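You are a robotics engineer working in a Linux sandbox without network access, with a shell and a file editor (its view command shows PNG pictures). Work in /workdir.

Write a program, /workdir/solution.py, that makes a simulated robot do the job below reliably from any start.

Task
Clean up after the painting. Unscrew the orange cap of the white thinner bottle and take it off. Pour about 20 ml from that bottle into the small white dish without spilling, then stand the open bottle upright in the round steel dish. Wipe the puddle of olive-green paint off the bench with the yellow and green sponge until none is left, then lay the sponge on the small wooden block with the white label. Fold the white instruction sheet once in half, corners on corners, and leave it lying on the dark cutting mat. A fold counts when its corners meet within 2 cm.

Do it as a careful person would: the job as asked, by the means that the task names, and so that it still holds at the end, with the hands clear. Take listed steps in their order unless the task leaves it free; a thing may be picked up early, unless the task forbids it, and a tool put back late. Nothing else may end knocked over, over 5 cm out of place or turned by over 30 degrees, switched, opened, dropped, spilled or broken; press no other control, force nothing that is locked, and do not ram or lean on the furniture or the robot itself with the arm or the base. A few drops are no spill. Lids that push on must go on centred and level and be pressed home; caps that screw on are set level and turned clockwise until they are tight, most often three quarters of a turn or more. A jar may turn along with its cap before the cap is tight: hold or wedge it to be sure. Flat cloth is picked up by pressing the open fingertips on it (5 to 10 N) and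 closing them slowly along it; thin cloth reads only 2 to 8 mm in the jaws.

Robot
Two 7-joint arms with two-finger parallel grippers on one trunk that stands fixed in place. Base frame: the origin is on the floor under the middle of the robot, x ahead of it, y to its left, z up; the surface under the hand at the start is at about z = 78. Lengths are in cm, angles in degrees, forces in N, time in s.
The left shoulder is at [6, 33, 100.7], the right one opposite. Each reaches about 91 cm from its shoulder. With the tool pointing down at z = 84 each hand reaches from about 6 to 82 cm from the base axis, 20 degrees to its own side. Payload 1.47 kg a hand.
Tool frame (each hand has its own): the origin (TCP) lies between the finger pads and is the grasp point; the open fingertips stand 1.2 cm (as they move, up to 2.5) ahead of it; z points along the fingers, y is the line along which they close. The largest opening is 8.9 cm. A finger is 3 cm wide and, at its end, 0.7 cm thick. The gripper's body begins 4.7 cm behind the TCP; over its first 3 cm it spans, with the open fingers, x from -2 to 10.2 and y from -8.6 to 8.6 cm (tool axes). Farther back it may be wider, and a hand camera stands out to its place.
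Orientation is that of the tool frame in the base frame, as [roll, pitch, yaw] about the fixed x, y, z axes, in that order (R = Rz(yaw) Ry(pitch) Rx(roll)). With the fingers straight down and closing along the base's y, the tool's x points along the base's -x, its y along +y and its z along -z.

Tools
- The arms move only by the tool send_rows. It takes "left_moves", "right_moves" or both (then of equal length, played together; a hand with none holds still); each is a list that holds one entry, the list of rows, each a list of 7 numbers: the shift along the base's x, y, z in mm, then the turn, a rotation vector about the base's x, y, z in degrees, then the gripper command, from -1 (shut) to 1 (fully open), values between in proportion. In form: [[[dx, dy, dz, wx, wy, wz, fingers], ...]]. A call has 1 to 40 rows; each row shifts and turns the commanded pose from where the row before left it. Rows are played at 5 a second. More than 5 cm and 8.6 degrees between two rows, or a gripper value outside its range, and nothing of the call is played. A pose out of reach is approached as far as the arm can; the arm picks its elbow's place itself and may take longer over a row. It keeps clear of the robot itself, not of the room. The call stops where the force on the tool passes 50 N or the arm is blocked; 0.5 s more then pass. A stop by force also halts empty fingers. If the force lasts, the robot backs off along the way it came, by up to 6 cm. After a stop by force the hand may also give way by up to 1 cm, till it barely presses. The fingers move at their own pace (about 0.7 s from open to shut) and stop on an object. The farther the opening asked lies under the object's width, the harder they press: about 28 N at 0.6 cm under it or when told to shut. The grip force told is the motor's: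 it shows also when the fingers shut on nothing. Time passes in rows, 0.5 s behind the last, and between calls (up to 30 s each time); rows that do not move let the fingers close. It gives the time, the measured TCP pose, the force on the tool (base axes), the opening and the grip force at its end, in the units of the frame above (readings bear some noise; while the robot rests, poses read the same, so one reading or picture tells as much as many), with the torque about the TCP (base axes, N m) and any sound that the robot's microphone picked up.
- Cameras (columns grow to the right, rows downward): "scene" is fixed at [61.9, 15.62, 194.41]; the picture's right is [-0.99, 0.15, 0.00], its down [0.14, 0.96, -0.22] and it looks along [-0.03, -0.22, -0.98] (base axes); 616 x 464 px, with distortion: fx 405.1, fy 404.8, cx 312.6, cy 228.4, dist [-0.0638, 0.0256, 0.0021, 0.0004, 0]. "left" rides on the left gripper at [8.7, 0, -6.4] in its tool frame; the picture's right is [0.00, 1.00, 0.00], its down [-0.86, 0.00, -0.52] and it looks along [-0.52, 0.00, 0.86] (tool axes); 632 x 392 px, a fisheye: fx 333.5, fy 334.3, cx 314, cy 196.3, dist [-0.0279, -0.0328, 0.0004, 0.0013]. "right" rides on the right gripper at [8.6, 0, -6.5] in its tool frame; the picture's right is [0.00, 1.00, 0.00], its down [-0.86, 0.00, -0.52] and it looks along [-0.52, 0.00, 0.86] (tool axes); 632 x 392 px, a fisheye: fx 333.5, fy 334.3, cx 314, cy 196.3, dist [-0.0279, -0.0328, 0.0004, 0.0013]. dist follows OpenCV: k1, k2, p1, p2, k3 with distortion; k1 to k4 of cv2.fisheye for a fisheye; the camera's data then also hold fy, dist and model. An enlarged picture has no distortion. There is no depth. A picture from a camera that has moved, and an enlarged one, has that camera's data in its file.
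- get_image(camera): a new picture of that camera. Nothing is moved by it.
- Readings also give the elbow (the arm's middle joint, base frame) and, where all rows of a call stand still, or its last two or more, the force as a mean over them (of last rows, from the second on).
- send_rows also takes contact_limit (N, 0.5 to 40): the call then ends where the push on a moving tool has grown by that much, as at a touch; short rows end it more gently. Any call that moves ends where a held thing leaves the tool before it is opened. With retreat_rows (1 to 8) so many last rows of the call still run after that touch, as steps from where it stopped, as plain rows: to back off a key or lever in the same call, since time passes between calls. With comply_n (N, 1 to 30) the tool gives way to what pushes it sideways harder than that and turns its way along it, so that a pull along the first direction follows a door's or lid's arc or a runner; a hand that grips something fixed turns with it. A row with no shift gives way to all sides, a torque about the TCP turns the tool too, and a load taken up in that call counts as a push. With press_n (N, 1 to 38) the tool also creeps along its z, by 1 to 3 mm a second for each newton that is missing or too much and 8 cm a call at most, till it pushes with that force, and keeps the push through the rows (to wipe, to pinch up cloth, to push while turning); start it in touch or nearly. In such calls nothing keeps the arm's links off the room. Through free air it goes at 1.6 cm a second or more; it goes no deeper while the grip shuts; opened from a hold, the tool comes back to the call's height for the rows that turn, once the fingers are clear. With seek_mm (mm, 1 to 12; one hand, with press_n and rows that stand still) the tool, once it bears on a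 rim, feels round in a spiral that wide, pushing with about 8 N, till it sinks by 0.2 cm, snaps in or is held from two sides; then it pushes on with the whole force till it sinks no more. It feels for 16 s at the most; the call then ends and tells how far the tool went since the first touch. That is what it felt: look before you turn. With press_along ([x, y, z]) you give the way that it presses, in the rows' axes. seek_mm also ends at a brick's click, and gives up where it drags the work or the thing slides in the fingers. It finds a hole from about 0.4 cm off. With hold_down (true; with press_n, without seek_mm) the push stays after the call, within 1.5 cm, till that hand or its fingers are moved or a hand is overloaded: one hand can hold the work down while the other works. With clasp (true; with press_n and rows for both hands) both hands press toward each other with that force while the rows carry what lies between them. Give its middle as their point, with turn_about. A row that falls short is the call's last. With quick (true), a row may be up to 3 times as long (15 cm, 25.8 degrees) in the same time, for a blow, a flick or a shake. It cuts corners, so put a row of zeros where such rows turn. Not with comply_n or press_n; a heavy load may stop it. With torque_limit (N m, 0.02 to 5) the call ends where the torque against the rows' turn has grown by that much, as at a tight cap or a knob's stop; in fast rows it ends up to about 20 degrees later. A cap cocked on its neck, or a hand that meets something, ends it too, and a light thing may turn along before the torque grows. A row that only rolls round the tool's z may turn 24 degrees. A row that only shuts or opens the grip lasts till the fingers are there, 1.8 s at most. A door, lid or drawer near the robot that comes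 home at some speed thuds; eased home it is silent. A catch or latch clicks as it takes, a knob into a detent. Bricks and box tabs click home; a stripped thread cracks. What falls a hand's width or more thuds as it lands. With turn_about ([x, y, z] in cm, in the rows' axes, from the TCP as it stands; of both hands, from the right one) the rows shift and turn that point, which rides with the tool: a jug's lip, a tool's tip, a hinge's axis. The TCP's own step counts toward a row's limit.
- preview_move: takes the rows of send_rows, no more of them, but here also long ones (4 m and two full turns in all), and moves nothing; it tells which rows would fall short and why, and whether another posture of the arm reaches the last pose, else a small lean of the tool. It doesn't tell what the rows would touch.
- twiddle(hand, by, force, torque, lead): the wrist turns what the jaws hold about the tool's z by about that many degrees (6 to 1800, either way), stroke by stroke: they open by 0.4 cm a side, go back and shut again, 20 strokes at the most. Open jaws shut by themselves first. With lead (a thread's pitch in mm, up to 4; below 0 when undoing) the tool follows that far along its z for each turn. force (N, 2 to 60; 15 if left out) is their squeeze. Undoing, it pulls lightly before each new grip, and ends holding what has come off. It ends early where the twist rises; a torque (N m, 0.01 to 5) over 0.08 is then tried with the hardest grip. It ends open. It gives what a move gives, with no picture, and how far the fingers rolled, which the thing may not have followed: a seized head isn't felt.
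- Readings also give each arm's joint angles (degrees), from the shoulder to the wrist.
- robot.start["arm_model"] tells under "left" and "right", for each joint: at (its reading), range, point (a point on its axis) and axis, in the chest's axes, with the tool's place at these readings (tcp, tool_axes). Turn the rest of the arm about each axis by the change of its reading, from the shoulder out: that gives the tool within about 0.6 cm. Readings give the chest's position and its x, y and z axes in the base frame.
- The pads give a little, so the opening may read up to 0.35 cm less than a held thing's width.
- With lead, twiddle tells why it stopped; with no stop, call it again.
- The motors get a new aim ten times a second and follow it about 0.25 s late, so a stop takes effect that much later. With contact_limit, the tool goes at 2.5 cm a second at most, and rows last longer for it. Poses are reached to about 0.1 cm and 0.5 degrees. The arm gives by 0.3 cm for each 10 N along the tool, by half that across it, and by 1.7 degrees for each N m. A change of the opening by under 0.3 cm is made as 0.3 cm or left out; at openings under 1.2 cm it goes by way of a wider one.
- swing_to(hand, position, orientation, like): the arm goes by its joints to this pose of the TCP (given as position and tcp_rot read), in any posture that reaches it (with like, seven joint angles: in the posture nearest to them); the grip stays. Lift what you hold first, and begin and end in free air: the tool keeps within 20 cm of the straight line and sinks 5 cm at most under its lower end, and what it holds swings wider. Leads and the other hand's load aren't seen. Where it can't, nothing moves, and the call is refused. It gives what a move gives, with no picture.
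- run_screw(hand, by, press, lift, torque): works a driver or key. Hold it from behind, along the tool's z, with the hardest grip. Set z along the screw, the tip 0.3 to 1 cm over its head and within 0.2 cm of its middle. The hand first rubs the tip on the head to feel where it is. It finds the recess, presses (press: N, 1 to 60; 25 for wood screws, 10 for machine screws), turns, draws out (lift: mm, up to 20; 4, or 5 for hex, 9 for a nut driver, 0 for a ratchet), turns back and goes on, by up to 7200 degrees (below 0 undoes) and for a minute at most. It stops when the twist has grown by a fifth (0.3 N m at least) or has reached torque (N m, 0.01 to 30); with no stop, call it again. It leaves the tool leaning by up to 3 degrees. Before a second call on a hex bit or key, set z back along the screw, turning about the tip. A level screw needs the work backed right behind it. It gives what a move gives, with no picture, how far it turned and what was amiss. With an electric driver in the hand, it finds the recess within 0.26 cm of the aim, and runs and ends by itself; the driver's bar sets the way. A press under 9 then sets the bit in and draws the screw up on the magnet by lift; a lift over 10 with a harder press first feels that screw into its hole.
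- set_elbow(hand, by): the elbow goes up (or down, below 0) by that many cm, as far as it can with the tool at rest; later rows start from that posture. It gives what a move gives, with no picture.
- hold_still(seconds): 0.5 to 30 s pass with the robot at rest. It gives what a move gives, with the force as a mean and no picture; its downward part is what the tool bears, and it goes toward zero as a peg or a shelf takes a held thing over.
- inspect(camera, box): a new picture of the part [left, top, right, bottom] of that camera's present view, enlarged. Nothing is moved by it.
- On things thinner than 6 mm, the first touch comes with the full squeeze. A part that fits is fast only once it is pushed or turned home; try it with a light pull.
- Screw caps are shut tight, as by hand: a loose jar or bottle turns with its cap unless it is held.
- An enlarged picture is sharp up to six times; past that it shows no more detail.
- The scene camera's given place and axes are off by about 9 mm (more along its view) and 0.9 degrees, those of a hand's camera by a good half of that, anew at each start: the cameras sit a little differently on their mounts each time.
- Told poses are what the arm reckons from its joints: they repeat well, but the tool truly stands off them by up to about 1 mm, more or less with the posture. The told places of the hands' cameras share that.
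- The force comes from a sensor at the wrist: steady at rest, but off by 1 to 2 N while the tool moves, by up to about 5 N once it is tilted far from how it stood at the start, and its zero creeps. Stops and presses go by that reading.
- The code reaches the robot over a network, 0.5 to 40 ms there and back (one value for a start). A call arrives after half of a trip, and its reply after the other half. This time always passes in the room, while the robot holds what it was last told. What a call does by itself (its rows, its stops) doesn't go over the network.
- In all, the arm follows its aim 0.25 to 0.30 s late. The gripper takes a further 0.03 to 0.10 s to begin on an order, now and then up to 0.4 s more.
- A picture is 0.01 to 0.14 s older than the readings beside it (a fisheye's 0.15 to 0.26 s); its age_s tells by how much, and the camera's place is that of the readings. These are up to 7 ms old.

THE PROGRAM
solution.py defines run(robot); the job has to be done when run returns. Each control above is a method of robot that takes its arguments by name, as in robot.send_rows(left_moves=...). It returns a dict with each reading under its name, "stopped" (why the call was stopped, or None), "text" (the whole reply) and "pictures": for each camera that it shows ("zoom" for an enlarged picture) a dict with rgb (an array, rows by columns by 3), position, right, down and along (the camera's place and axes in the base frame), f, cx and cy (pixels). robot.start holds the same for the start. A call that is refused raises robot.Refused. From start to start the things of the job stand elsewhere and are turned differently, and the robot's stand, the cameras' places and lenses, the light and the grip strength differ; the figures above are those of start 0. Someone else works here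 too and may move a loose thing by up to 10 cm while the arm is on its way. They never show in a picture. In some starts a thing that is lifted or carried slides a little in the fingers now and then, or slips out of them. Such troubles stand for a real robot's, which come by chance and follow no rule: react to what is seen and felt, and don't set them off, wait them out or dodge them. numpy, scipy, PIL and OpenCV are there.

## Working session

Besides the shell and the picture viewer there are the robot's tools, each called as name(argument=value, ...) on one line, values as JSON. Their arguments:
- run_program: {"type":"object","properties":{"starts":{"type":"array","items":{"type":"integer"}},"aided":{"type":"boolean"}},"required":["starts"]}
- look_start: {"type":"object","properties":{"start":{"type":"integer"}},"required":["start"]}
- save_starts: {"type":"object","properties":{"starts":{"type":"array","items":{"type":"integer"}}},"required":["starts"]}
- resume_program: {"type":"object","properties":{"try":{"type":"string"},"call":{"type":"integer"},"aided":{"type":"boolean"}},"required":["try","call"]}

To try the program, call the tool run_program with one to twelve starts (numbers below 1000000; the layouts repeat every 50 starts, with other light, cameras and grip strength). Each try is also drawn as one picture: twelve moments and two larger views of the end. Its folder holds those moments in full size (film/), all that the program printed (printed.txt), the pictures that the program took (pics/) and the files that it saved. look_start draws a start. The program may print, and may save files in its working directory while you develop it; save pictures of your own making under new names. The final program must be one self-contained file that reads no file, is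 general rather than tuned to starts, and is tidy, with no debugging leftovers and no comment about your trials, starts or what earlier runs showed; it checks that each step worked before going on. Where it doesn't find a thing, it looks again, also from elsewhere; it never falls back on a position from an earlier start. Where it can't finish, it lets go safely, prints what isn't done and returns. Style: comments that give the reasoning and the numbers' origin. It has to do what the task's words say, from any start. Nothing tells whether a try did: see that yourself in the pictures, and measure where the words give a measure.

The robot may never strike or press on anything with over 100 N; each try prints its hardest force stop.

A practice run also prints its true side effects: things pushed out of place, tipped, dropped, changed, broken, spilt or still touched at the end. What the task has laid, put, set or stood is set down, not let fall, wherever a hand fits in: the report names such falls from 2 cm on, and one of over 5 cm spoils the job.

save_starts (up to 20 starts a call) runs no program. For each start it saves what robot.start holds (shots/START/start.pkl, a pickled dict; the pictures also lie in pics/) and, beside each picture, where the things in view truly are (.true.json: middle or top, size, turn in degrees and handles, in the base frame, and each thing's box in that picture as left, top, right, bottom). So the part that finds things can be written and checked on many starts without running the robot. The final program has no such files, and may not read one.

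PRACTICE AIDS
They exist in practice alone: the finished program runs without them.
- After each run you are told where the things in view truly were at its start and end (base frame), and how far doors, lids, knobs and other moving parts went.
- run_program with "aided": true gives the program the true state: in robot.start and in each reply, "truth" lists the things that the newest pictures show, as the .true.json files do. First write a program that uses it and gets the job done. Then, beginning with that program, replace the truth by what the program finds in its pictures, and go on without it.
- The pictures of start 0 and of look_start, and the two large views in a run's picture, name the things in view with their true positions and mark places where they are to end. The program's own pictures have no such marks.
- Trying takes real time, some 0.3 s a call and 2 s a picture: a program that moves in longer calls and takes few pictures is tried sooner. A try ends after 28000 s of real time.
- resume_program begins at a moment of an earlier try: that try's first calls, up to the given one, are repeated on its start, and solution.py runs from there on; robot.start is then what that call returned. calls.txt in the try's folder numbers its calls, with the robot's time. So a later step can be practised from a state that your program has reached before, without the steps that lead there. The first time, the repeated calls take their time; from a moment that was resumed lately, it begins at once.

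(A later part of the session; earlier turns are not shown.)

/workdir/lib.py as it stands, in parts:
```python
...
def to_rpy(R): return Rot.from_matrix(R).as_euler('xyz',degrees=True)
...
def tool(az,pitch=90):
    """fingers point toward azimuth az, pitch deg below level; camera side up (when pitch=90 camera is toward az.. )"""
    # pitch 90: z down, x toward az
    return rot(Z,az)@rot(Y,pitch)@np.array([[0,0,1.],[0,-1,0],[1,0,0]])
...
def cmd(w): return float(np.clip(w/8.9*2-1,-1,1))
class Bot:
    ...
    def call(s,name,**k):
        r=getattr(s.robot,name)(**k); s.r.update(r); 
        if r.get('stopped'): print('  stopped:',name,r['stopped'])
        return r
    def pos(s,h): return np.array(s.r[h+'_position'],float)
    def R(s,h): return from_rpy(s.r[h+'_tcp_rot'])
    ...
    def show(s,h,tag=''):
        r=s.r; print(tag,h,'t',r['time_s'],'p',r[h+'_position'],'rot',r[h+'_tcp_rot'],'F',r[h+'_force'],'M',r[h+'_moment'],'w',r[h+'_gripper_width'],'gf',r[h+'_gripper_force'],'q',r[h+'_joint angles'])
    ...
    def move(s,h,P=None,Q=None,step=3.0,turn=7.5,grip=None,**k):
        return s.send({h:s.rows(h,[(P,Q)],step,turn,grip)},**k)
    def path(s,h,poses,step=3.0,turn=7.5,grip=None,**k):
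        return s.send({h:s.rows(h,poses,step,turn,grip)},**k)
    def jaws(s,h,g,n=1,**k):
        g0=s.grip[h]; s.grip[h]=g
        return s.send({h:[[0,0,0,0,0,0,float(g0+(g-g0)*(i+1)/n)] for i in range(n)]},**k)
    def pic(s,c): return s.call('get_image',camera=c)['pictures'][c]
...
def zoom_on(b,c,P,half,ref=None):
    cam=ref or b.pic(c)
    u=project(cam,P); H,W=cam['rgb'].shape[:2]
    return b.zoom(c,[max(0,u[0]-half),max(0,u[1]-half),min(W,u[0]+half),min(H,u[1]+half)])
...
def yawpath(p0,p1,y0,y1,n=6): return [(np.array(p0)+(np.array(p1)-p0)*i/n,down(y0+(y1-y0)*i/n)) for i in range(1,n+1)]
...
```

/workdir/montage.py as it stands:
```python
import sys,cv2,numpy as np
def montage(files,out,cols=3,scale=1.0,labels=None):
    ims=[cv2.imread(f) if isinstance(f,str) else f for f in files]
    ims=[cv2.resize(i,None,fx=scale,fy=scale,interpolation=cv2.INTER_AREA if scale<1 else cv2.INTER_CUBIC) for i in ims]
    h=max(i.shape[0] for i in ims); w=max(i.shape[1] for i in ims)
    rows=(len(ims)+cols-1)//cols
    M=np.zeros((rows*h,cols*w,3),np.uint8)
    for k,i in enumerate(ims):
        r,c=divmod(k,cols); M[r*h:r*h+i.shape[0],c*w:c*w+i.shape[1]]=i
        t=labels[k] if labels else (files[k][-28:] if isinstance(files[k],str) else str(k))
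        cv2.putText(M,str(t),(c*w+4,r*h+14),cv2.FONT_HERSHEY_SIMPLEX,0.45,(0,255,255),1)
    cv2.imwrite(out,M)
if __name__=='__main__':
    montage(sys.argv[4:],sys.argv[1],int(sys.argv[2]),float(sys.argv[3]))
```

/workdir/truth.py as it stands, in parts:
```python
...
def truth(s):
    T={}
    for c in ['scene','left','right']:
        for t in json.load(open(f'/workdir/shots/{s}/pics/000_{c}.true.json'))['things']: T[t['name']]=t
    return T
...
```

View /workdir/tmp/m.png

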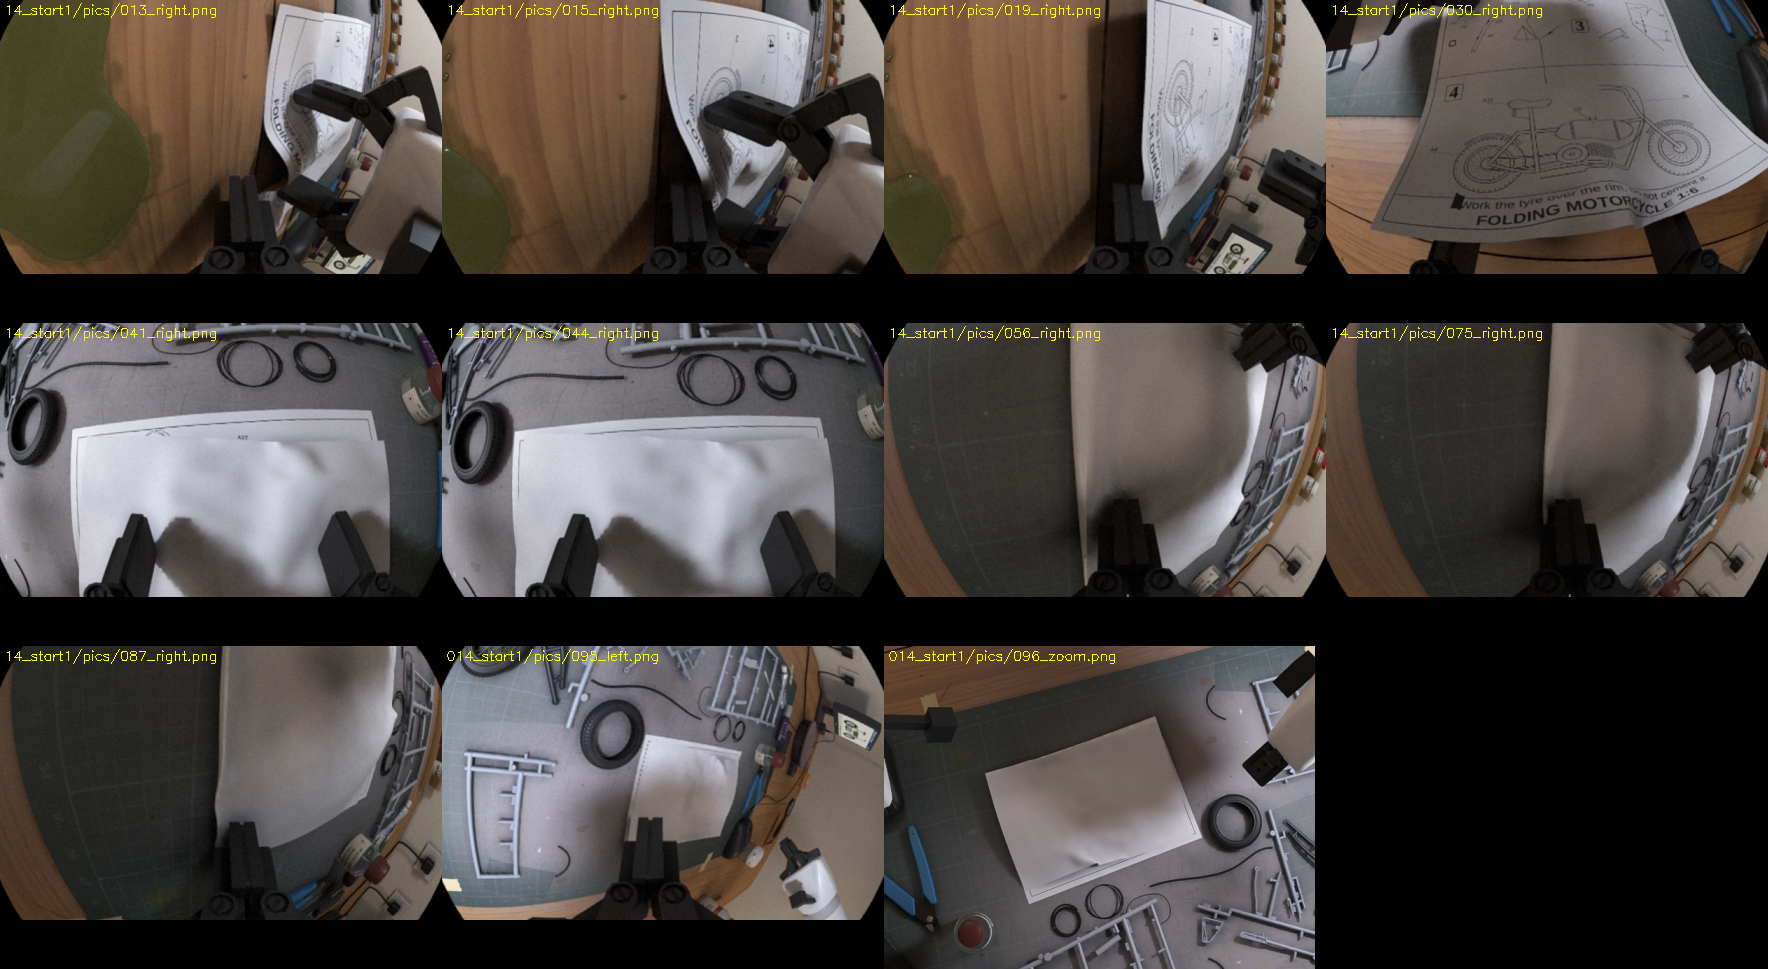

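```bash
cd /workdir && ls && cat lib.py && cat solution.py && cat v.sh && ls runs
```

```text
__pycache__
lib.py
montage.py
pics
runs
shots
solution.py
start0
tmp
truth.py
v.sh
import numpy as np, cv2
from scipy.spatial.transform import Rotation as Rot
np.set_printoptions(precision=2,suppress=True,linewidth=160)
X,Y,Z=np.eye(3)
def rot(axis,deg): return Rot.from_rotvec(np.asarray(axis,float)/np.linalg.norm(axis)*np.radians(deg)).as_matrix()
def rotvec(R): return np.degrees(Rot.from_matrix(R).as_rotvec())
def from_rpy(a): return Rot.from_euler('xyz',a,degrees=True).as_matrix()
def to_rpy(R): return Rot.from_matrix(R).as_euler('xyz',degrees=True)
DOWN=np.diag([-1.,1.,-1.])
def tool(az,pitch=90):
    """fingers point toward azimuth az, pitch deg below level; camera side up (when pitch=90 camera is toward az.. )"""
    # pitch 90: z down, x toward az
    return rot(Z,az)@rot(Y,pitch)@np.array([[0,0,1.],[0,-1,0],[1,0,0]])
def down(yaw=0,lean=0):
    """yaw 0: as at start (camera toward the robot). lean>0: fingers point forward (away from camera side)"""
    return rot(Z,yaw)@rot(Y,-lean)@DOWN
def cmd(w): return float(np.clip(w/8.9*2-1,-1,1))
class Bot:
    def __init__(s,robot):
        s.robot=robot; s.r=dict(robot.start); s.grip={}
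        for h in ('left','right'):
            w=s.r[h+'_gripper_width']
            s.grip[h]=-1 if s.r[h+'_gripper_force']>10 else cmd(w)
    def call(s,name,**k):
        r=getattr(s.robot,name)(**k); s.r.update(r); 
        if r.get('stopped'): print('  stopped:',name,r['stopped'])
        return r
    def pos(s,h): return np.array(s.r[h+'_position'],float)
    def R(s,h): return from_rpy(s.r[h+'_tcp_rot'])
    def q(s,h): return np.array(s.r[h+'_joint angles'],float)
    def show(s,h,tag=''):
        r=s.r; print(tag,h,'t',r['time_s'],'p',r[h+'_position'],'rot',r[h+'_tcp_rot'],'F',r[h+'_force'],'M',r[h+'_moment'],'w',r[h+'_gripper_width'],'gf',r[h+'_gripper_force'],'q',r[h+'_joint angles'])
    def rows(s,h,poses,step=3.0,turn=7.5,grip=None):
        p,R=s.pos(h),s.R(h); out=[]
        if grip is not None: s.grip[h]=grip
        for P,Q in poses:
            P=p if P is None else np.asarray(P,float); Q=R if Q is None else Q
            w=rotvec(Q@R.T); d=P-p
            n=max(1,int(np.ceil(max(np.linalg.norm(d)/step,np.linalg.norm(w)/turn))))
            out+=[[*(d*10/n),*(w/n),s.grip[h]]]*n
            p,R=P,Q
        return [[float(v) for v in r] for r in out]
    def send(s,rows,**k):
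        n=max(len(v) for v in rows.values())
        for h,v in rows.items(): rows[h]=v+[[0,0,0,0,0,0,v[-1][6]]]*(n-len(v))
        for i in range(0,n,40):
            r=s.call('send_rows',**{h+'_moves':[v[i:i+40]] for h,v in rows.items()},**k)
            if r['stopped']: break
        return r
    def move(s,h,P=None,Q=None,step=3.0,turn=7.5,grip=None,**k):
        return s.send({h:s.rows(h,[(P,Q)],step,turn,grip)},**k)
    def path(s,h,poses,step=3.0,turn=7.5,grip=None,**k):
        return s.send({h:s.rows(h,poses,step,turn,grip)},**k)
    def jaws(s,h,g,n=1,**k):
        g0=s.grip[h]; s.grip[h]=g
        return s.send({h:[[0,0,0,0,0,0,float(g0+(g-g0)*(i+1)/n)] for i in range(n)]},**k)
    def pic(s,c): return s.call('get_image',camera=c)['pictures'][c]
    def zoom(s,c,box): return s.call('inspect',camera=c,box=[int(b) for b in box])['pictures']['zoom']
    def truth(s,name):
        for t in s.r['truth']:
            if t['name']==name: return t
def project(cam,P):
    P=np.asarray(P,float); d=P.reshape(-1,3)-cam['position']
    c=d@np.array([cam['right'],cam['down'],cam['along']]).T
    m=cam.get('model'); 
    if m=='fisheye':
        r=np.hypot(c[:,0],c[:,1])+1e-9; th=np.arctan2(r,c[:,2]); k=cam['dist']
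        td=th*(1+k[0]*th**2+k[1]*th**4+k[2]*th**6+k[3]*th**8)
        x,y=c[:,0]/r*td,c[:,1]/r*td
    else:
        x,y=c[:,0]/c[:,2],c[:,1]/c[:,2]
        if m:
            k1,k2,p1,p2,k3=cam['dist']; r2=x*x+y*y; g=1+k1*r2+k2*r2**2+k3*r2**3
            x,y=x*g+2*p1*x*y+p2*(r2+2*x*x),y*g+p1*(r2+2*y*y)+2*p2*x*y
    return np.stack([cam['f']*x+cam['cx'],cam.get('fy',cam['f'])*y+cam['cy']],-1).reshape(P.shape[:-1]+(2,))
def zoom_on(b,c,P,half,ref=None):
    cam=ref or b.pic(c)
    u=project(cam,P); H,W=cam['rgb'].shape[:2]
    return b.zoom(c,[max(0,u[0]-half),max(0,u[1]-half),min(W,u[0]+half),min(H,u[1]+half)])
class Kin:
    def __init__(s,model,chest):
        s.at=np.array(model['at']); s.lim=np.array(model['range']); s.pt=np.array(model['point'])+chest
        s.ax=np.array(model['axis']); s.ax/=np.linalg.norm(s.ax,axis=1)[:,None]
        s.tcp=np.array(model['tcp'])+chest; s.R0=Rot.from_matrix(np.array(model['tool_axes']).T).as_matrix()
    def fk(s,q):
        Rs=Rot.from_rotvec(s.ax*np.radians(q-s.at)[:,None]).as_matrix()
        R=np.eye(3); t=np.zeros(3); P=np.zeros((7,3)); A=np.zeros((7,3))
        for i in range(7):
            P[i]=R@s.pt[i]+t; A[i]=R@s.ax[i]
            t=t+R@(s.pt[i]-Rs[i]@s.pt[i]); R=R@Rs[i]
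        return R@s.tcp+t,R@s.R0,P,A
    def ik(s,p,Q,q,iters=60,margin=4):
        q=np.array(q,float)
        for _ in range(iters):
            t,R,P,A=s.fk(q); e=np.r_[p-t,20*np.radians(rotvec(Q@R.T))]
            n=np.linalg.norm(e)
            if n<0.02: break
            J=np.vstack([np.cross(A,t-P).T,20*A.T])
            if n>8: e=e*8/n
            dq=np.degrees(J.T@np.linalg.solve(J@J.T+2*np.eye(6),e))
            q=np.clip(q+dq,s.lim[:,0]+margin,s.lim[:,1]-margin)
        return q,n
def kins(start): return {h:Kin(start['arm_model'][h],np.array(start['chest position'])) for h in ('left','right')}
def yawpath(p0,p1,y0,y1,n=6): return [(np.array(p0)+(np.array(p1)-p0)*i/n,down(y0+(y1-y0)*i/n)) for i in range(1,n+1)]
def sheet_frame(b):
    C=np.array(b.truth('instruction sheet')['own_corners'])
    mid=(C[0]+C[1])/2; u=(C[3]+C[2])/2-mid; u[2]=0; u/=np.linalg.norm(u)
    return mid,u,np.cross(Z,u),np.degrees(np.arctan2(u[1],u[0]))
def sheet(b,tag=''):
    t=b.truth('instruction sheet'); print(tag,'sheet',t and (t['own_corners'],t['top_z'],t['lies_open']))
TIPW=[0,5,7,7.7,8.36,8.9]; TIPZ=[2.6,2.35,1.95,1.75,1.52,1.3]
def tipz(w): return float(np.interp(w,TIPW,TIPZ))
def at_tip(p,R,w=0): return np.asarray(p,float)-R[:,2]*tipz(w)
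def far_frame(b):
    C=np.array(b.truth('instruction sheet')['own_corners'])
    f=(C[2]+C[3])/2; v=C[3]-C[2]; v[2]=0; v/=np.linalg.norm(v); u=np.cross(v,Z); f[2]=78.3
    return f,u,v,np.degrees(np.arctan2(u[1],u[0]))
def folderr(b,tag=''):
    t=b.truth('instruction sheet'); C=np.array(t['own_corners']); f,u,v,_=far_frame(b); M=np.array([u,v,Z])
    print(tag,'left',M@(C[0]-C[3]),'right',M@(C[1]-C[2]),'top',t['top_z'],'far',f,round(_,1))
def lean(az,l,yaw): return rot(Z,az)@rot(Y,-l)@down(yaw)
def wrench(b,h): return np.array(b.r[h+'_force']),np.array(b.r[h+'_moment'])
def level(b,h,M0,N=8):
    for i in range(6):
        b.jaws(h,b.grip[h],n=3,press_n=N); F,M=wrench(b,h); R=b.R(h)
        off=-100*((M-M0)@R[:,0])/max(F[2],1); print('off',off,F,M,b.pos(h),b.r[h+'_tcp_rot'])
        if abs(off)<1.5: break
        b.send({h:[[0,0,0,*(R[:,0]*-np.clip(off/4.8,-1,1)*0.8),b.grip[h]]]},press_n=N)
import sys; sys.path.insert(0,'/workdir')
from lib import *
def run(robot):
    b=Bot(robot)
    sc=robot.start['pictures']['scene']
    mid,u,v,yaw=sheet_frame(b)
    S=lambda s,y,z=0: mid+u*s+v*y+Z*z
    p=S(4.5,0)
    b.path('left',yawpath(b.pos('left'),[p[0],p[1],92],0,yaw+180))
    b.move('left',[p[0],p[1],80.5])
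    M0=wrench(b,'left')[1]
    b.move('left',[p[0],p[1],78],step=0.5,contact_limit=3)
    b.move('left',b.pos('left')-2*u-1.5*v,step=0.5,press_n=3); sheet(b)
    mid,u,v,yaw=sheet_frame(b)
    level(b,'left',M0)
    b.jaws('left',cmd(7.2),n=6,press_n=8); b.show('left'); sheet(b)
    RB=lean(yaw,45,-90); d=u
    b.path('right',yawpath(b.pos('right'),[34,-12,100],0,-90),grip=-1)
    b.move('right',at_tip(S(-5,0,8),RB),RB)
    b.move('right',at_tip(S(-2.5,0,0.75),RB),RB); b.pic('right')
    b.move('right',b.pos('right')+d*3.6,step=1); b.show('right'); b.pic('right')
    b.move('left',b.pos('left')+Z*2,step=1); b.move('left',b.pos('left')+Z*6+u*2+v*2,grip=-1);  sheet(b); b.pic('right')
    f,u,v,yaw=far_frame(b); mid=f-u*29.5; folderr(b)
    RA=lean(yaw-65,40,270)
    b.move('left',at_tip(S(20,7.5,6),RA),RA);b.move('left',at_tip(S(20,7.5,1.5),RA),RA); b.move('left',b.pos('left')-2*Z,step=0.5,contact_limit=4); b.move('left',b.pos('left')-0.3*Z); b.show('left')
    RB=lean(yaw,45,-90)
    b.move('right',at_tip(S(3,0,2.5),RB),RB,step=1); folderr(b)
    RB=lean(yaw,40,-180)
    b.move('right',at_tip(S(3.5,0,3.5),RB),RB,step=1); folderr(b)
    b.move('right',at_tip(S(3.5,0,3.5),RB,8.9),RB,grip=1); b.jaws('right',1); folderr(b); b.pic('right')
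    for s,z in [(7,5),(10,7.5)]:
        b.move('right',at_tip(S(s,0,z),RB,8.9),RB,step=1); folderr(b,(s,z))
    b.move('left',b.pos('left')+Z*2,step=1); b.move('left',b.pos('left')+Z*6+v*10)
    for s,z in [(15,8.5),(19,7.5),(22.5,4.5),(23.5,1.5)]:
        b.move('right',at_tip(S(s,0,z),RB,8.9),RB,step=1)
    folderr(b); b.pic('right')
    C=np.array(b.truth('instruction sheet')['own_corners']); e=(C[2]+C[3]-C[0]-C[1])/2; e[2]=0
    b.move('right',b.pos('right')+e,step=0.5); folderr(b)
    b.move('right',b.pos('right')-Z*1.5,step=0.4,contact_limit=3); folderr(b); b.pic('right')
    f,u,v,yaw=far_frame(b); mid=f-u*29.5
    RA=lean(yaw-70,40,270)
    b.move('left',at_tip(S(25,14,6),RA),RA); b.move('left',at_tip(S(25.5,8.6,2),RA),RA,contact_limit=3)
    b.move('left',b.pos('left')-2*Z,step=0.5,contact_limit=4); b.move('left',b.pos('left')-0.5*Z); b.show('left'); folderr(b)
    b.move('right',b.pos('right')+Z*5-u*2-v*2,step=1);  folderr(b)
    RB=lean(yaw,25,-90)
    b.move('right',at_tip(S(17,-2,8),RB),RB,grip=-1); folderr(b)
    for s,y in [(17.2,0),(17.2,-6),(17.2,6),(15.8,6),(15.8,3),(15.8,0),(15.8,-3),(15.8,-6),(15.8,-9)]:
        b.path('right',[(at_tip(S(s+0.7,y,5 if s>17 else 3),RB),RB),(at_tip(S(s,y,0.9),RB),RB)],step=1.5)
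        b.move('right',at_tip(S(s,y,-0.1),RB),RB,step=0.5); b.show('right'); folderr(b,(s,y))
        if y in (0,-9): b.pic('right')
        b.move('right',b.pos('right')+Z*3)
    b.move('left',b.pos('left')+Z*2,step=1); b.move('left',b.pos('left')+Z*8+v*8); folderr(b); b.move('right',b.pos('right')+Z*8-v*12)
    b.call('hold_still',seconds=2); folderr(b); b.pic('left'); zoom_on(b,'scene',S(22,0),60,sc)
#!/bin/bash
# v.sh [cols] [scale] [first] [count]: montage of newest run's pictures
d=${RUN:-$(ls -d runs/* | tail -1)}
f=$(ls $d/pics/*.png | grep -v '/000_' | tail -n +${3:-1} | head -${4:-12})
python3 montage.py tmp/m.png ${1:-3} ${2:-1} $f; echo $d $(ls $d/pics/*.png | grep -v '/000_' | wc -l)
003_start0
004_start1
005_start1
006_start1
007_start1
008_start1
009_start1
010_start1
011_start1
012_start1
013_start1
014_start1
```

```bash
cd /workdir && cat shots/1/pics/000_scene.true.json | head -c 5000; echo; cat shots/1/pics/000_scene.json; echo; cat shots/1/pics/000_left.json
```

```text
{"time_s": 0.0, "things": [{"name": "thinner bottle", "centre": [42.9, -27.0, 83.8], "size": [4.4, 4.4, 11.6], "yaw": 173.0, "tilt": 0, "foot_top_z": [78.0, 89.6], "box": [204, 208, 224, 229]}, {"name": "white mixing dish", "centre": [32.6, -21.9, 79.1], "size": [6.8, 6.6, 2.3], "yaw": -138.0, "tilt": 0, "foot_top_z": [78.0, 80.3], "box": [216, 178, 236, 199]}, {"name": "dish", "top": [45.3, 39.7, 79.4], "size": [6.8, 6.8], "yaw": 33.0}, {"name": "sponge", "centre": [30.8, 33.6, 79.6], "corners": [[36.2, 34.2, 78.3], [28.2, 38.3, 78.3], [25.5, 33.0, 79.7], [33.4, 28.9, 80.9]], "top_z": 81.2, "box": [374, 131, 397, 162]}, {"name": "wooden display base", "centre": [33.2, -34.9, 78.9], "size": [10.0, 14.0, 1.8], "yaw": 180.0, "tilt": 0, "foot_top_z": [78.0, 79.7], "box": [165, 182, 212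, 221]}, {"name": "instruction sheet", "centre": [65.7, -2.5, 78.3], "corners": [[81.1, -11.8, 78.3], [79.6, 8.9, 78.4], [50.2, 6.8, 78.0], [51.7, -13.9, 78.0]], "top_z": 78.4, "own_corners": [[50.2, 6.8, 78.0], [51.7, -13.9, 78.0], [81.1, -11.8, 78.3], [79.6, 8.9, 78.4]], "lies_open": 1.0, "box": [263, 219, 357, 329]}, {"name": "cutting mat", "top": [75.3, -1.2, 78.3], "size": [58.0, 43.0], "yaw": -90.0}, {"name": "thinner cap", "centre": [42.9, -27.0, 89.2], "size": [2.6, 2.6, 1.4], "yaw": 173.0, "tilt": 0, "foot_top_z": [88.5, 89.9], "box": [203, 207, 213, 217]}, {"name": "timer dial", "centre": [57.5, -38.5, 82.8], "moves": "turns", "axis": [0.0, 0.0, -1.0], "pivot": [57.5, -38.5, 81.9], "now": 0.0, "shut_open": [0.0, 355.0], "box": [175, 262, 197, 284]}, {"name": "black computer mouse", "centre": [63.0, -26.9, 80.1], "size": [6.6, 11.2, 3.6], "yaw": -87.0, "tilt": 0, "foot_top_z": [78.3, 81.9], "box": [217, 266, 243, 303]}, {"name": "kitchen timer", "centre": [57.5, -38.5, 79.7], "size": [6.2, 6.2, 3.4], "yaw": -90.0, "tilt": 0, "foot_top_z": [78.0, 81.4], "box": [186, 266, 200, 285]}, {"name": "left mouse button", "centre": [65.3, -25.0, 81.0], "moves": "turns", "axis": [-0.05, 1.0, 0.0], "pivot": [63.6, -26.9, 81.6], "now": -0.0, "shut_open": [0.0, 2.0], "box": [231, 282, 240, 295]}, {"name": "right mouse button", "centre": [65.6, -28.5, 81.0], "moves": "turns", "axis": [-0.05, 1.0, 0.0], "pivot": [63.6, -26.9, 81.6], "now": -0.0, "shut_open": [0.0, 2.0], "box": [220, 285, 229, 299]}, {"name": "steel parts dish", "centre": [45.3, 39.7, 80.1], "size": [11.0, 10.7, 4.2], "yaw": 33.0, "tilt": 0, "foot_top_z": [78.0, 82.2], "box": [402, 162, 435, 194]}, {"name": "narrow sprue", "centre": [69.8, 20.7, 78.7], "size": [7.8, 12.4, 0.7], "yaw": -90.0, "tilt": 0, "foot_top_z":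 [78.3, 79.0], "box": [373, 245, 401, 287]}]}
{"position": [83.33, -6.68, 191.14], "right": [0.2577, 0.9662, 0.0], "down": [0.9288, -0.2477, -0.2758], "along": [-0.2665, 0.0711, -0.9612], "f": 364.1, "cx": 312.6, "cy": 228.4, "fy": 363.8, "dist": [-0.0638, 0.0256, 0.0021, 0.0004, 0], "model": "radial", "age_s": 0.089}
{"position": [29.34, 9.46, 113.95], "right": [-0.0006, 1.0, -0.0001], "down": [0.8553, 0.0006, 0.518], "along": [0.518, 0.0002, -0.8553], "f": 333.5, "cx": 314.0, "cy": 196.3, "fy": 334.3, "dist": [-0.0279, -0.0328, 0.0004, 0.0013], "model": "fisheye", "age_s": 0.225}
```

```bash
cd /workdir && python3 montage.py tmp/m.png 3 1 shots/1/pics/000_scene.png shots/1/pics/000_left.png shots/1/pics/000_right.png shots/2/pics/000_scene.png shots/2/pics/000_left.png shots/2/pics/000_right.png shots/3/pics/000_scene.png shots/3/pics/000_left.png shots/3/pics/000_right.png; cat truth.py; python3 - <<'E'
import sys; sys.path.insert(0,'/workdir')
from truth import *
import numpy as np
for s in range(40):
    t=truth(s)
    def c(n): 
        return (t[n]['centre'][:2] if n in t else None)
    print(s,'bot',c('thinner bottle'),'dish',c('white mixing dish'),'steel',c('steel parts dish'),'sp',c('sponge'),'blk',c('wooden display base'),t.get('wooden display base',{}).get('yaw'),'sheet',c('instruction sheet'))
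E
```

```text
import json,pickle
def truth(s):
    T={}
    for c in ['scene','left','right']:
        for t in json.load(open(f'/workdir/shots/{s}/pics/000_{c}.true.json'))['things']: T[t['name']]=t
    return T
def start(s): return pickle.load(open(f'/workdir/shots/{s}/start.pkl','rb'))
0 bot [45.4, -39.7] dish [49.8, -29.3] steel [33.6, 24.0] sp [44.8, 37.0] blk [34.2, -17.6] -127.0 sheet [70.7, 2.5]
1 bot [42.9, -27.0] dish [32.6, -21.9] steel [45.3, 39.7] sp [30.8, 33.6] blk [33.2, -34.9] 180.0 sheet [65.7, -2.5]
2 bot [35.0, -14.1] dish [31.5, 2.5] steel [53.1, 35.6] sp [40.3, 26.0] blk [34.3, -33.2] -143.0 sheet [70.7, 2.5]
3 bot [42.1, -16.5] dish [32.4, -26.8] steel None sp [44.1, 17.4] blk [35.6, -43.0] -57.0 sheet [65.7, 2.5]
4 bot [46.5, -40.8] dish [44.9, -31.3] steel [42.9, 20.2] sp [46.4, 34.7] blk [41.0, -14.9] 40.0 sheet [65.7, -2.5]
5 bot [27.8, -22.7] dish [36.0, -1.1] steel [31.8, 30.0] sp [39.1, 43.1] blk [32.7, -37.3] 39.0 sheet [65.7, 7.5]
6 bot [44.9, -31.6] dish [47.2, -21.4] steel None sp [42.3, 16.1] blk [29.1, -44.6] 46.0 sheet [65.7, -2.5]
7 bot [46.7, -12.8] dish [34.4, -8.8] steel [45.3, 27.9] sp [27.1, 33.3] blk [33.9, -24.2] -65.0 sheet [65.7, 2.5]
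8 bot [42.2, -21.5] dish [26.6, -2.2] steel [43.6, 46.4] sp [27.2, 19.8] blk [40.6, -3.0] -106.0 sheet [65.7, 7.5]
9 bot [46.7, -39.6] dish [47.3, -19.6] steel [37.8, 14.2] sp [25.4, 32.1] blk [28.9, -46.2] -73.0 sheet [65.7, -2.5]
10 bot [33.5, -42.2] dish [35.0, -9.0] steel None sp [35.6, 10.5] blk [32.8, -29.8] 142.0 sheet [65.7, -2.5]
11 bot [44.8, -38.6] dish [52.3, -21.5] steel [43.0, 21.4] sp [45.5, 41.3] blk [34.5, -38.9] 176.0 sheet [70.7, 2.5]
12 bot [46.4, -40.6] dish [33.2, 1.7] steel [53.2, 31.1] sp [37.4, 23.2] blk [35.9, -17.9] -64.0 sheet [70.7, -2.5]
13 bot [43.0, -40.4] dish [43.8, -29.8] steel None sp [30.9, 27.0] blk [32.2, -28.9] -174.0 sheet [65.7, 2.5]
14 bot [35.9, -47.4] dish [31.5, -13.2] steel None sp [48.9, 17.9] blk [29.1, -32.0] -141.0 sheet [65.7, -2.5]
15 bot [47.0, -34.1] dish [32.2, -14.9] steel None sp [30.9, 15.4] blk [35.1, -28.8] -2.0 sheet [65.7, -2.5]
16 bot [26.1, -20.2] dish [27.1, -4.7] steel [46.3, 29.7] sp [29.8, 34.8] blk [35.5, -45.8] 97.0 sheet [65.7, 2.5]
17 bot [31.5, -2.2] dish [41.1, -11.1] steel None sp [33.4, 20.2] blk [38.7, -43.8] -168.0 sheet [65.7, 2.5]
18 bot [36.2, -8.7] dish [26.8, -1.4] steel [33.4, 20.3] sp [31.5, 37.7] blk [43.2, -37.8] 113.0 sheet [65.7, 2.5]
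19 bot [31.9, -5.9] dish [28.1, -19.4] steel [26.0, 39.1] sp [39.4, 21.3] blk [38.0, -36.9] 137.0 sheet [60.7, 2.5]
20 bot [26.7, -17.4] dish [26.4, 4.2] steel [31.5, 45.0] sp [28.8, 19.9] blk [37.8, -35.7] -86.0 sheet [65.7, 7.5]
21 bot [38.7, -17.3] dish [29.1, -23.0] steel None sp [29.1, 21.4] blk [27.3, -41.0] 170.0 sheet [60.7, -2.5]
22 bot [28.6, -31.7] dish [32.4, -22.8] steel [46.8, 43.4] sp [31.8, 30.9] blk [39.6, -38.4] 176.0 sheet [65.7, 2.5]
23 bot [47.0, -38.7] dish [42.1, -4.1] steel [48.2, 22.0] sp [27.4, 36.1] blk [29.0, -30.9] 9.0 sheet [65.7, 2.5]
24 bot [40.1, -41.2] dish [45.4, -27.0] steel [27.6, 33.2] sp [42.8, 39.1] blk [30.6, -39.9] -2.0 sheet [65.7, -2.5]
25 bot [43.3, -33.3] dish [28.0, 5.6] steel [36.6, 36.2] sp [39.6, 21.6] blk [29.1, -27.9] 92.0 sheet [65.7, 2.5]
26 bot [41.5, -42.8] dish [40.2, -24.9] steel None sp [32.6, 13.3] blk [28.4, -12.2] 0.0 sheet [60.7, -2.5]
27 bot [30.1, -38.4] dish [43.5, -31.1] steel None sp [25.1, 19.0] blk [32.5, -17.0] -167.0 sheet [60.7, -2.5]
28 bot [39.9, -24.5] dish [39.2, -7.0] steel None sp [36.4, 20.6] blk [27.1, -37.8] 86.0 sheet [60.7, 2.5]
29 bot [42.8, -22.9] dish [32.1, -8.2] steel [47.4, 38.4] sp [32.9, 33.3] blk [39.7, -35.3] -81.0 sheet [65.7, 2.5]
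30 bot [47.1, -37.5] dish [41.4, -11.1] steel None sp [44.5, 13.7] blk [28.8, -32.6] 110.0 sheet [65.7, -2.5]
31 bot [44.8, -22.9] dish [34.8, -14.0] steel [43.5, 43.3] sp [27.8, 34.4] blk [33.7, -43.3] 67.0 sheet [65.7, -2.5]
32 bot [44.5, -38.6] dish [53.2, -34.6] steel None sp [35.9, 12.5] blk [35.5, -23.1] -30.0 sheet [70.7, -2.5]
33 bot [51.6, -49.4] dish [46.0, -11.6] steel None sp [36.1, 20.4] blk [34.2, -47.9] -149.0 sheet [70.7, -2.5]
34 bot [35.6, -38.9] dish [40.0, -9.9] steel [43.6, 32.2] sp [23.7, 20.2] blk [24.3, -7.0] 89.0 sheet [60.7, 2.5]
35 bot [45.2, 0.2] dish [31.6, -1.2] steel [38.2, 48.9] sp [40.8, 31.3] blk [28.0, -27.8] -1.0 sheet [65.7, 7.5]
36 bot [46.7, 3.1] dish [26.5, -25.4] steel [39.3, 23.8] sp [38.3, 41.2] blk [41.5, -18.3] 120.0 sheet [65.7, 7.5]
37 bot [47.8, -27.9] dish [28.9, -4.2] steel [28.1, 36.7] sp [47.8, 36.7] blk [34.4, -28.1] -153.0 sheet [65.7, 2.5]
38 bot [47.8, -27.1] dish [41.6, -8.6] steel [48.5, 37.9] sp [27.3, 26.0] blk [32.7, -38.8] -7.0 sheet [65.7, -2.5]
39 bot [42.6, -30.7] dish [30.8, -7.9] steel [43.3, 39.7] sp [28.8, 27.6] blk [27.1, -37.1] -78.0 sheet [60.7, 2.5]
```

View /workdir/tmp/m.png

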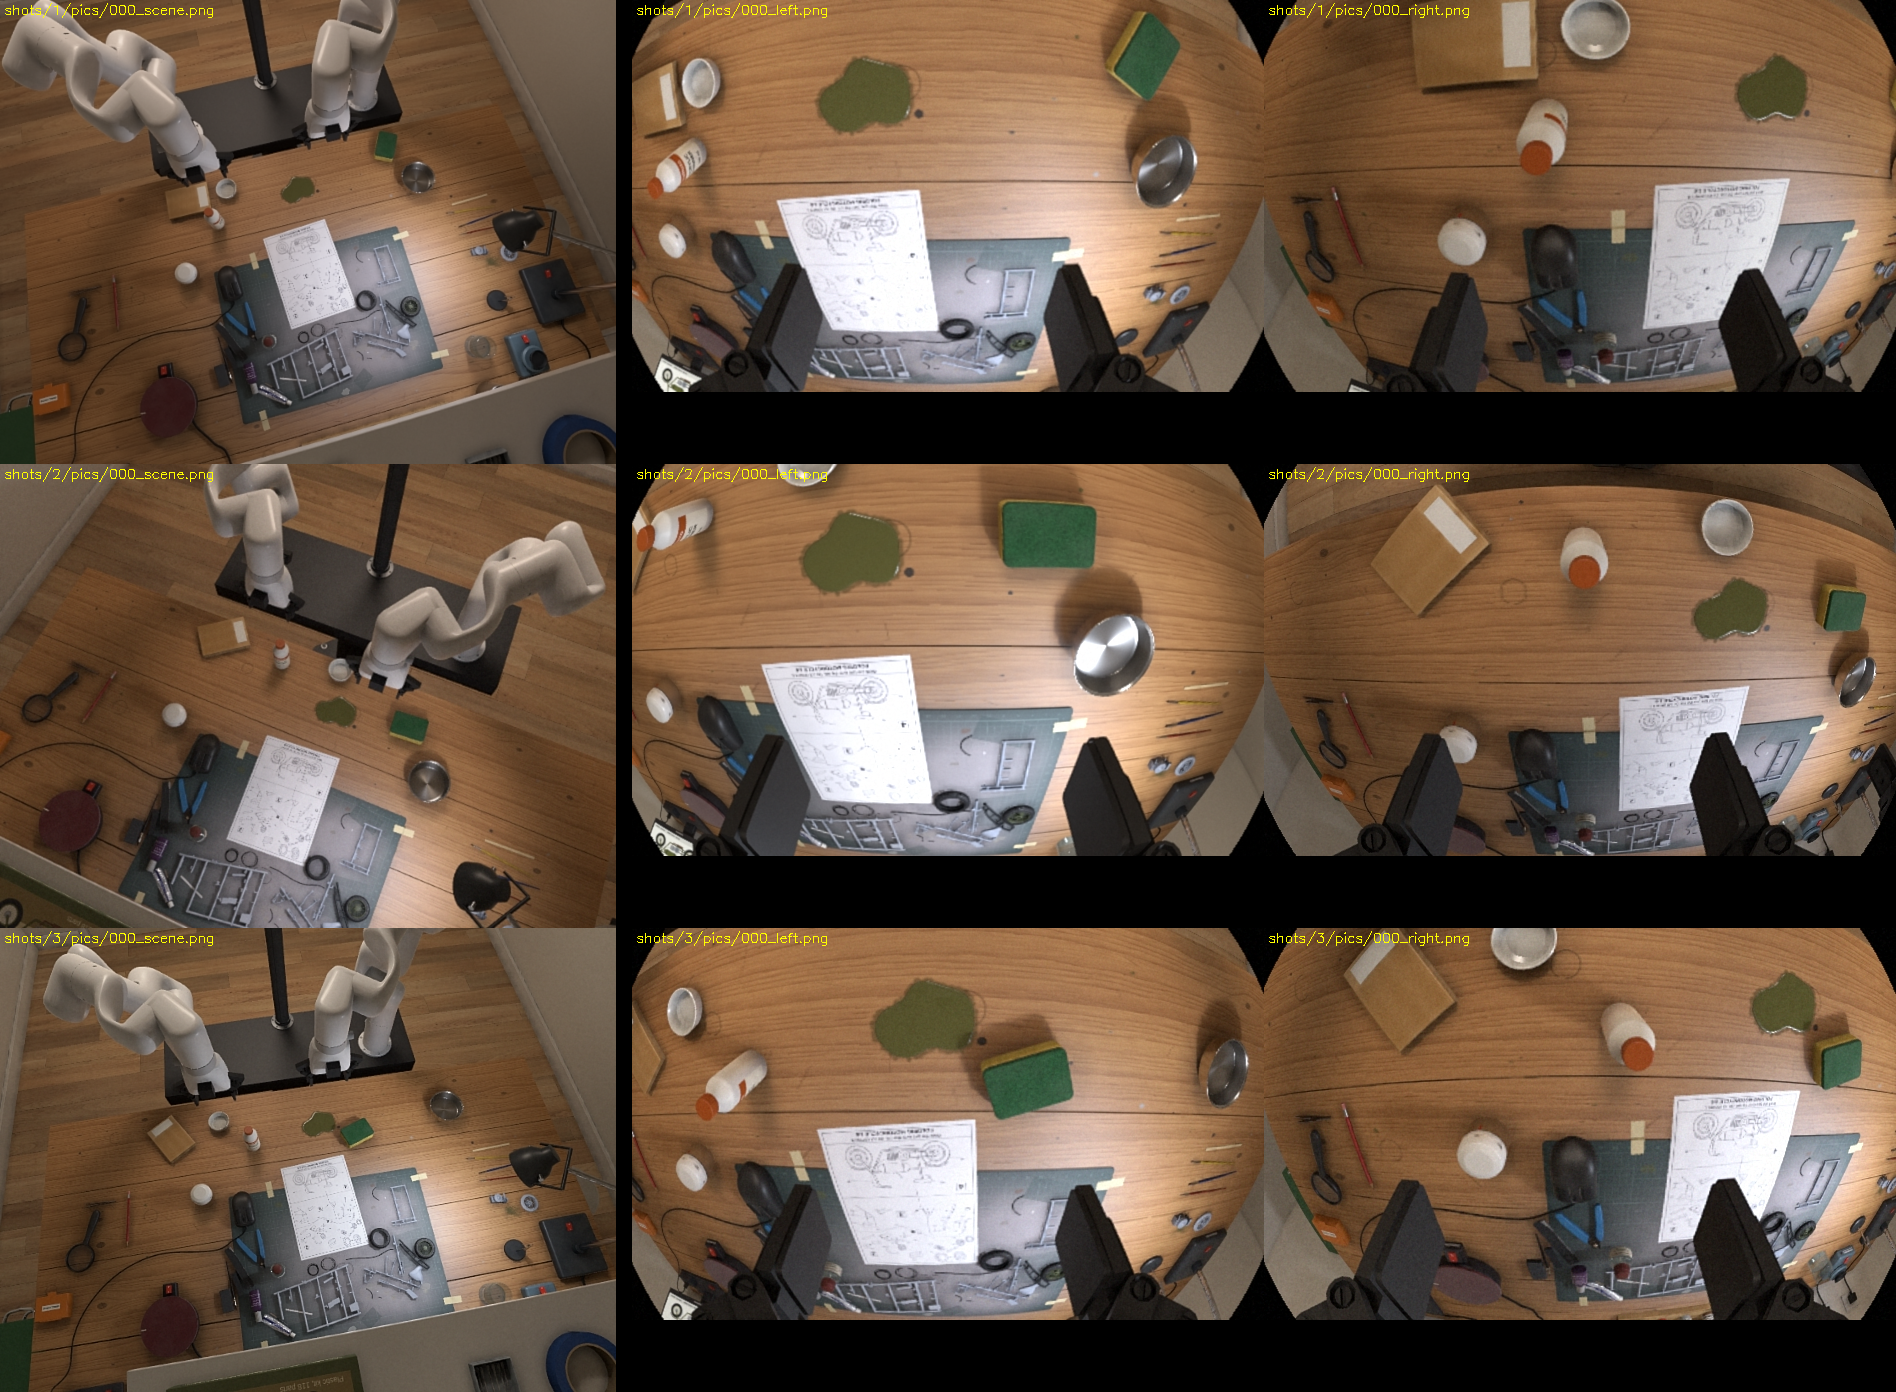

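```bash
cd /workdir && cp solution.py exp_fold14.py && cat > solution.py <<'E'
import sys; sys.path.insert(0,'/workdir')
from lib import *
def run(robot):
    b=Bot(robot)
    for n in ['thinner bottle','thinner cap','white mixing dish']: print(b.truth(n))
    c=np.array(b.truth('thinner cap')['centre'])
    b.move('right',[35,-40,105])
    b.path('left',yawpath(b.pos('left'),[c[0],c[1],98],0,135),grip=cmd(5))
    b.move('left',[c[0],c[1],91.1],step=1.5); b.pic('left')
    b.call('hold_still',seconds=3); print(b.r['text'])
    b.jaws('left',-1); b.show('left')
    b.move('left',b.pos('left')+Z*7,step=2); b.show('left')
    b.call('hold_still',seconds=3); print(b.r['left_mean force'])
    H=np.array([42,0,91.1+8]); b.move('left',H)
    G=np.array([42,0,78+8+5.5]); R=tool(50,0)
    p=G-R[:,2]*9
    r=robot.swing_to(hand='right',position=[float(v) for v in p],orientation=[float(v) for v in to_rpy(R)]); b.r.update(r); print(r['text'])
    cam=b.pic('right'); zoom_on(b,'right',G+Z*2,130,cam)
    b.call('hold_still',seconds=3); print(b.r['right_mean force'])
    b.move('right',G,R,step=1.5); b.pic('right'); b.pic('scene')
    b.jaws('right',-1); b.show('right'); b.show('left')
    for n in ['thinner bottle','thinner cap']: print(b.truth(n))
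    r=b.call('twiddle',hand='left',by=-720,force=30,torque=1.5,lead=-3); print(r['text'])
    b.pic('right')
    for n in ['thinner bottle','thinner cap']: print(b.truth(n))
E
```

```text
(no output)
```

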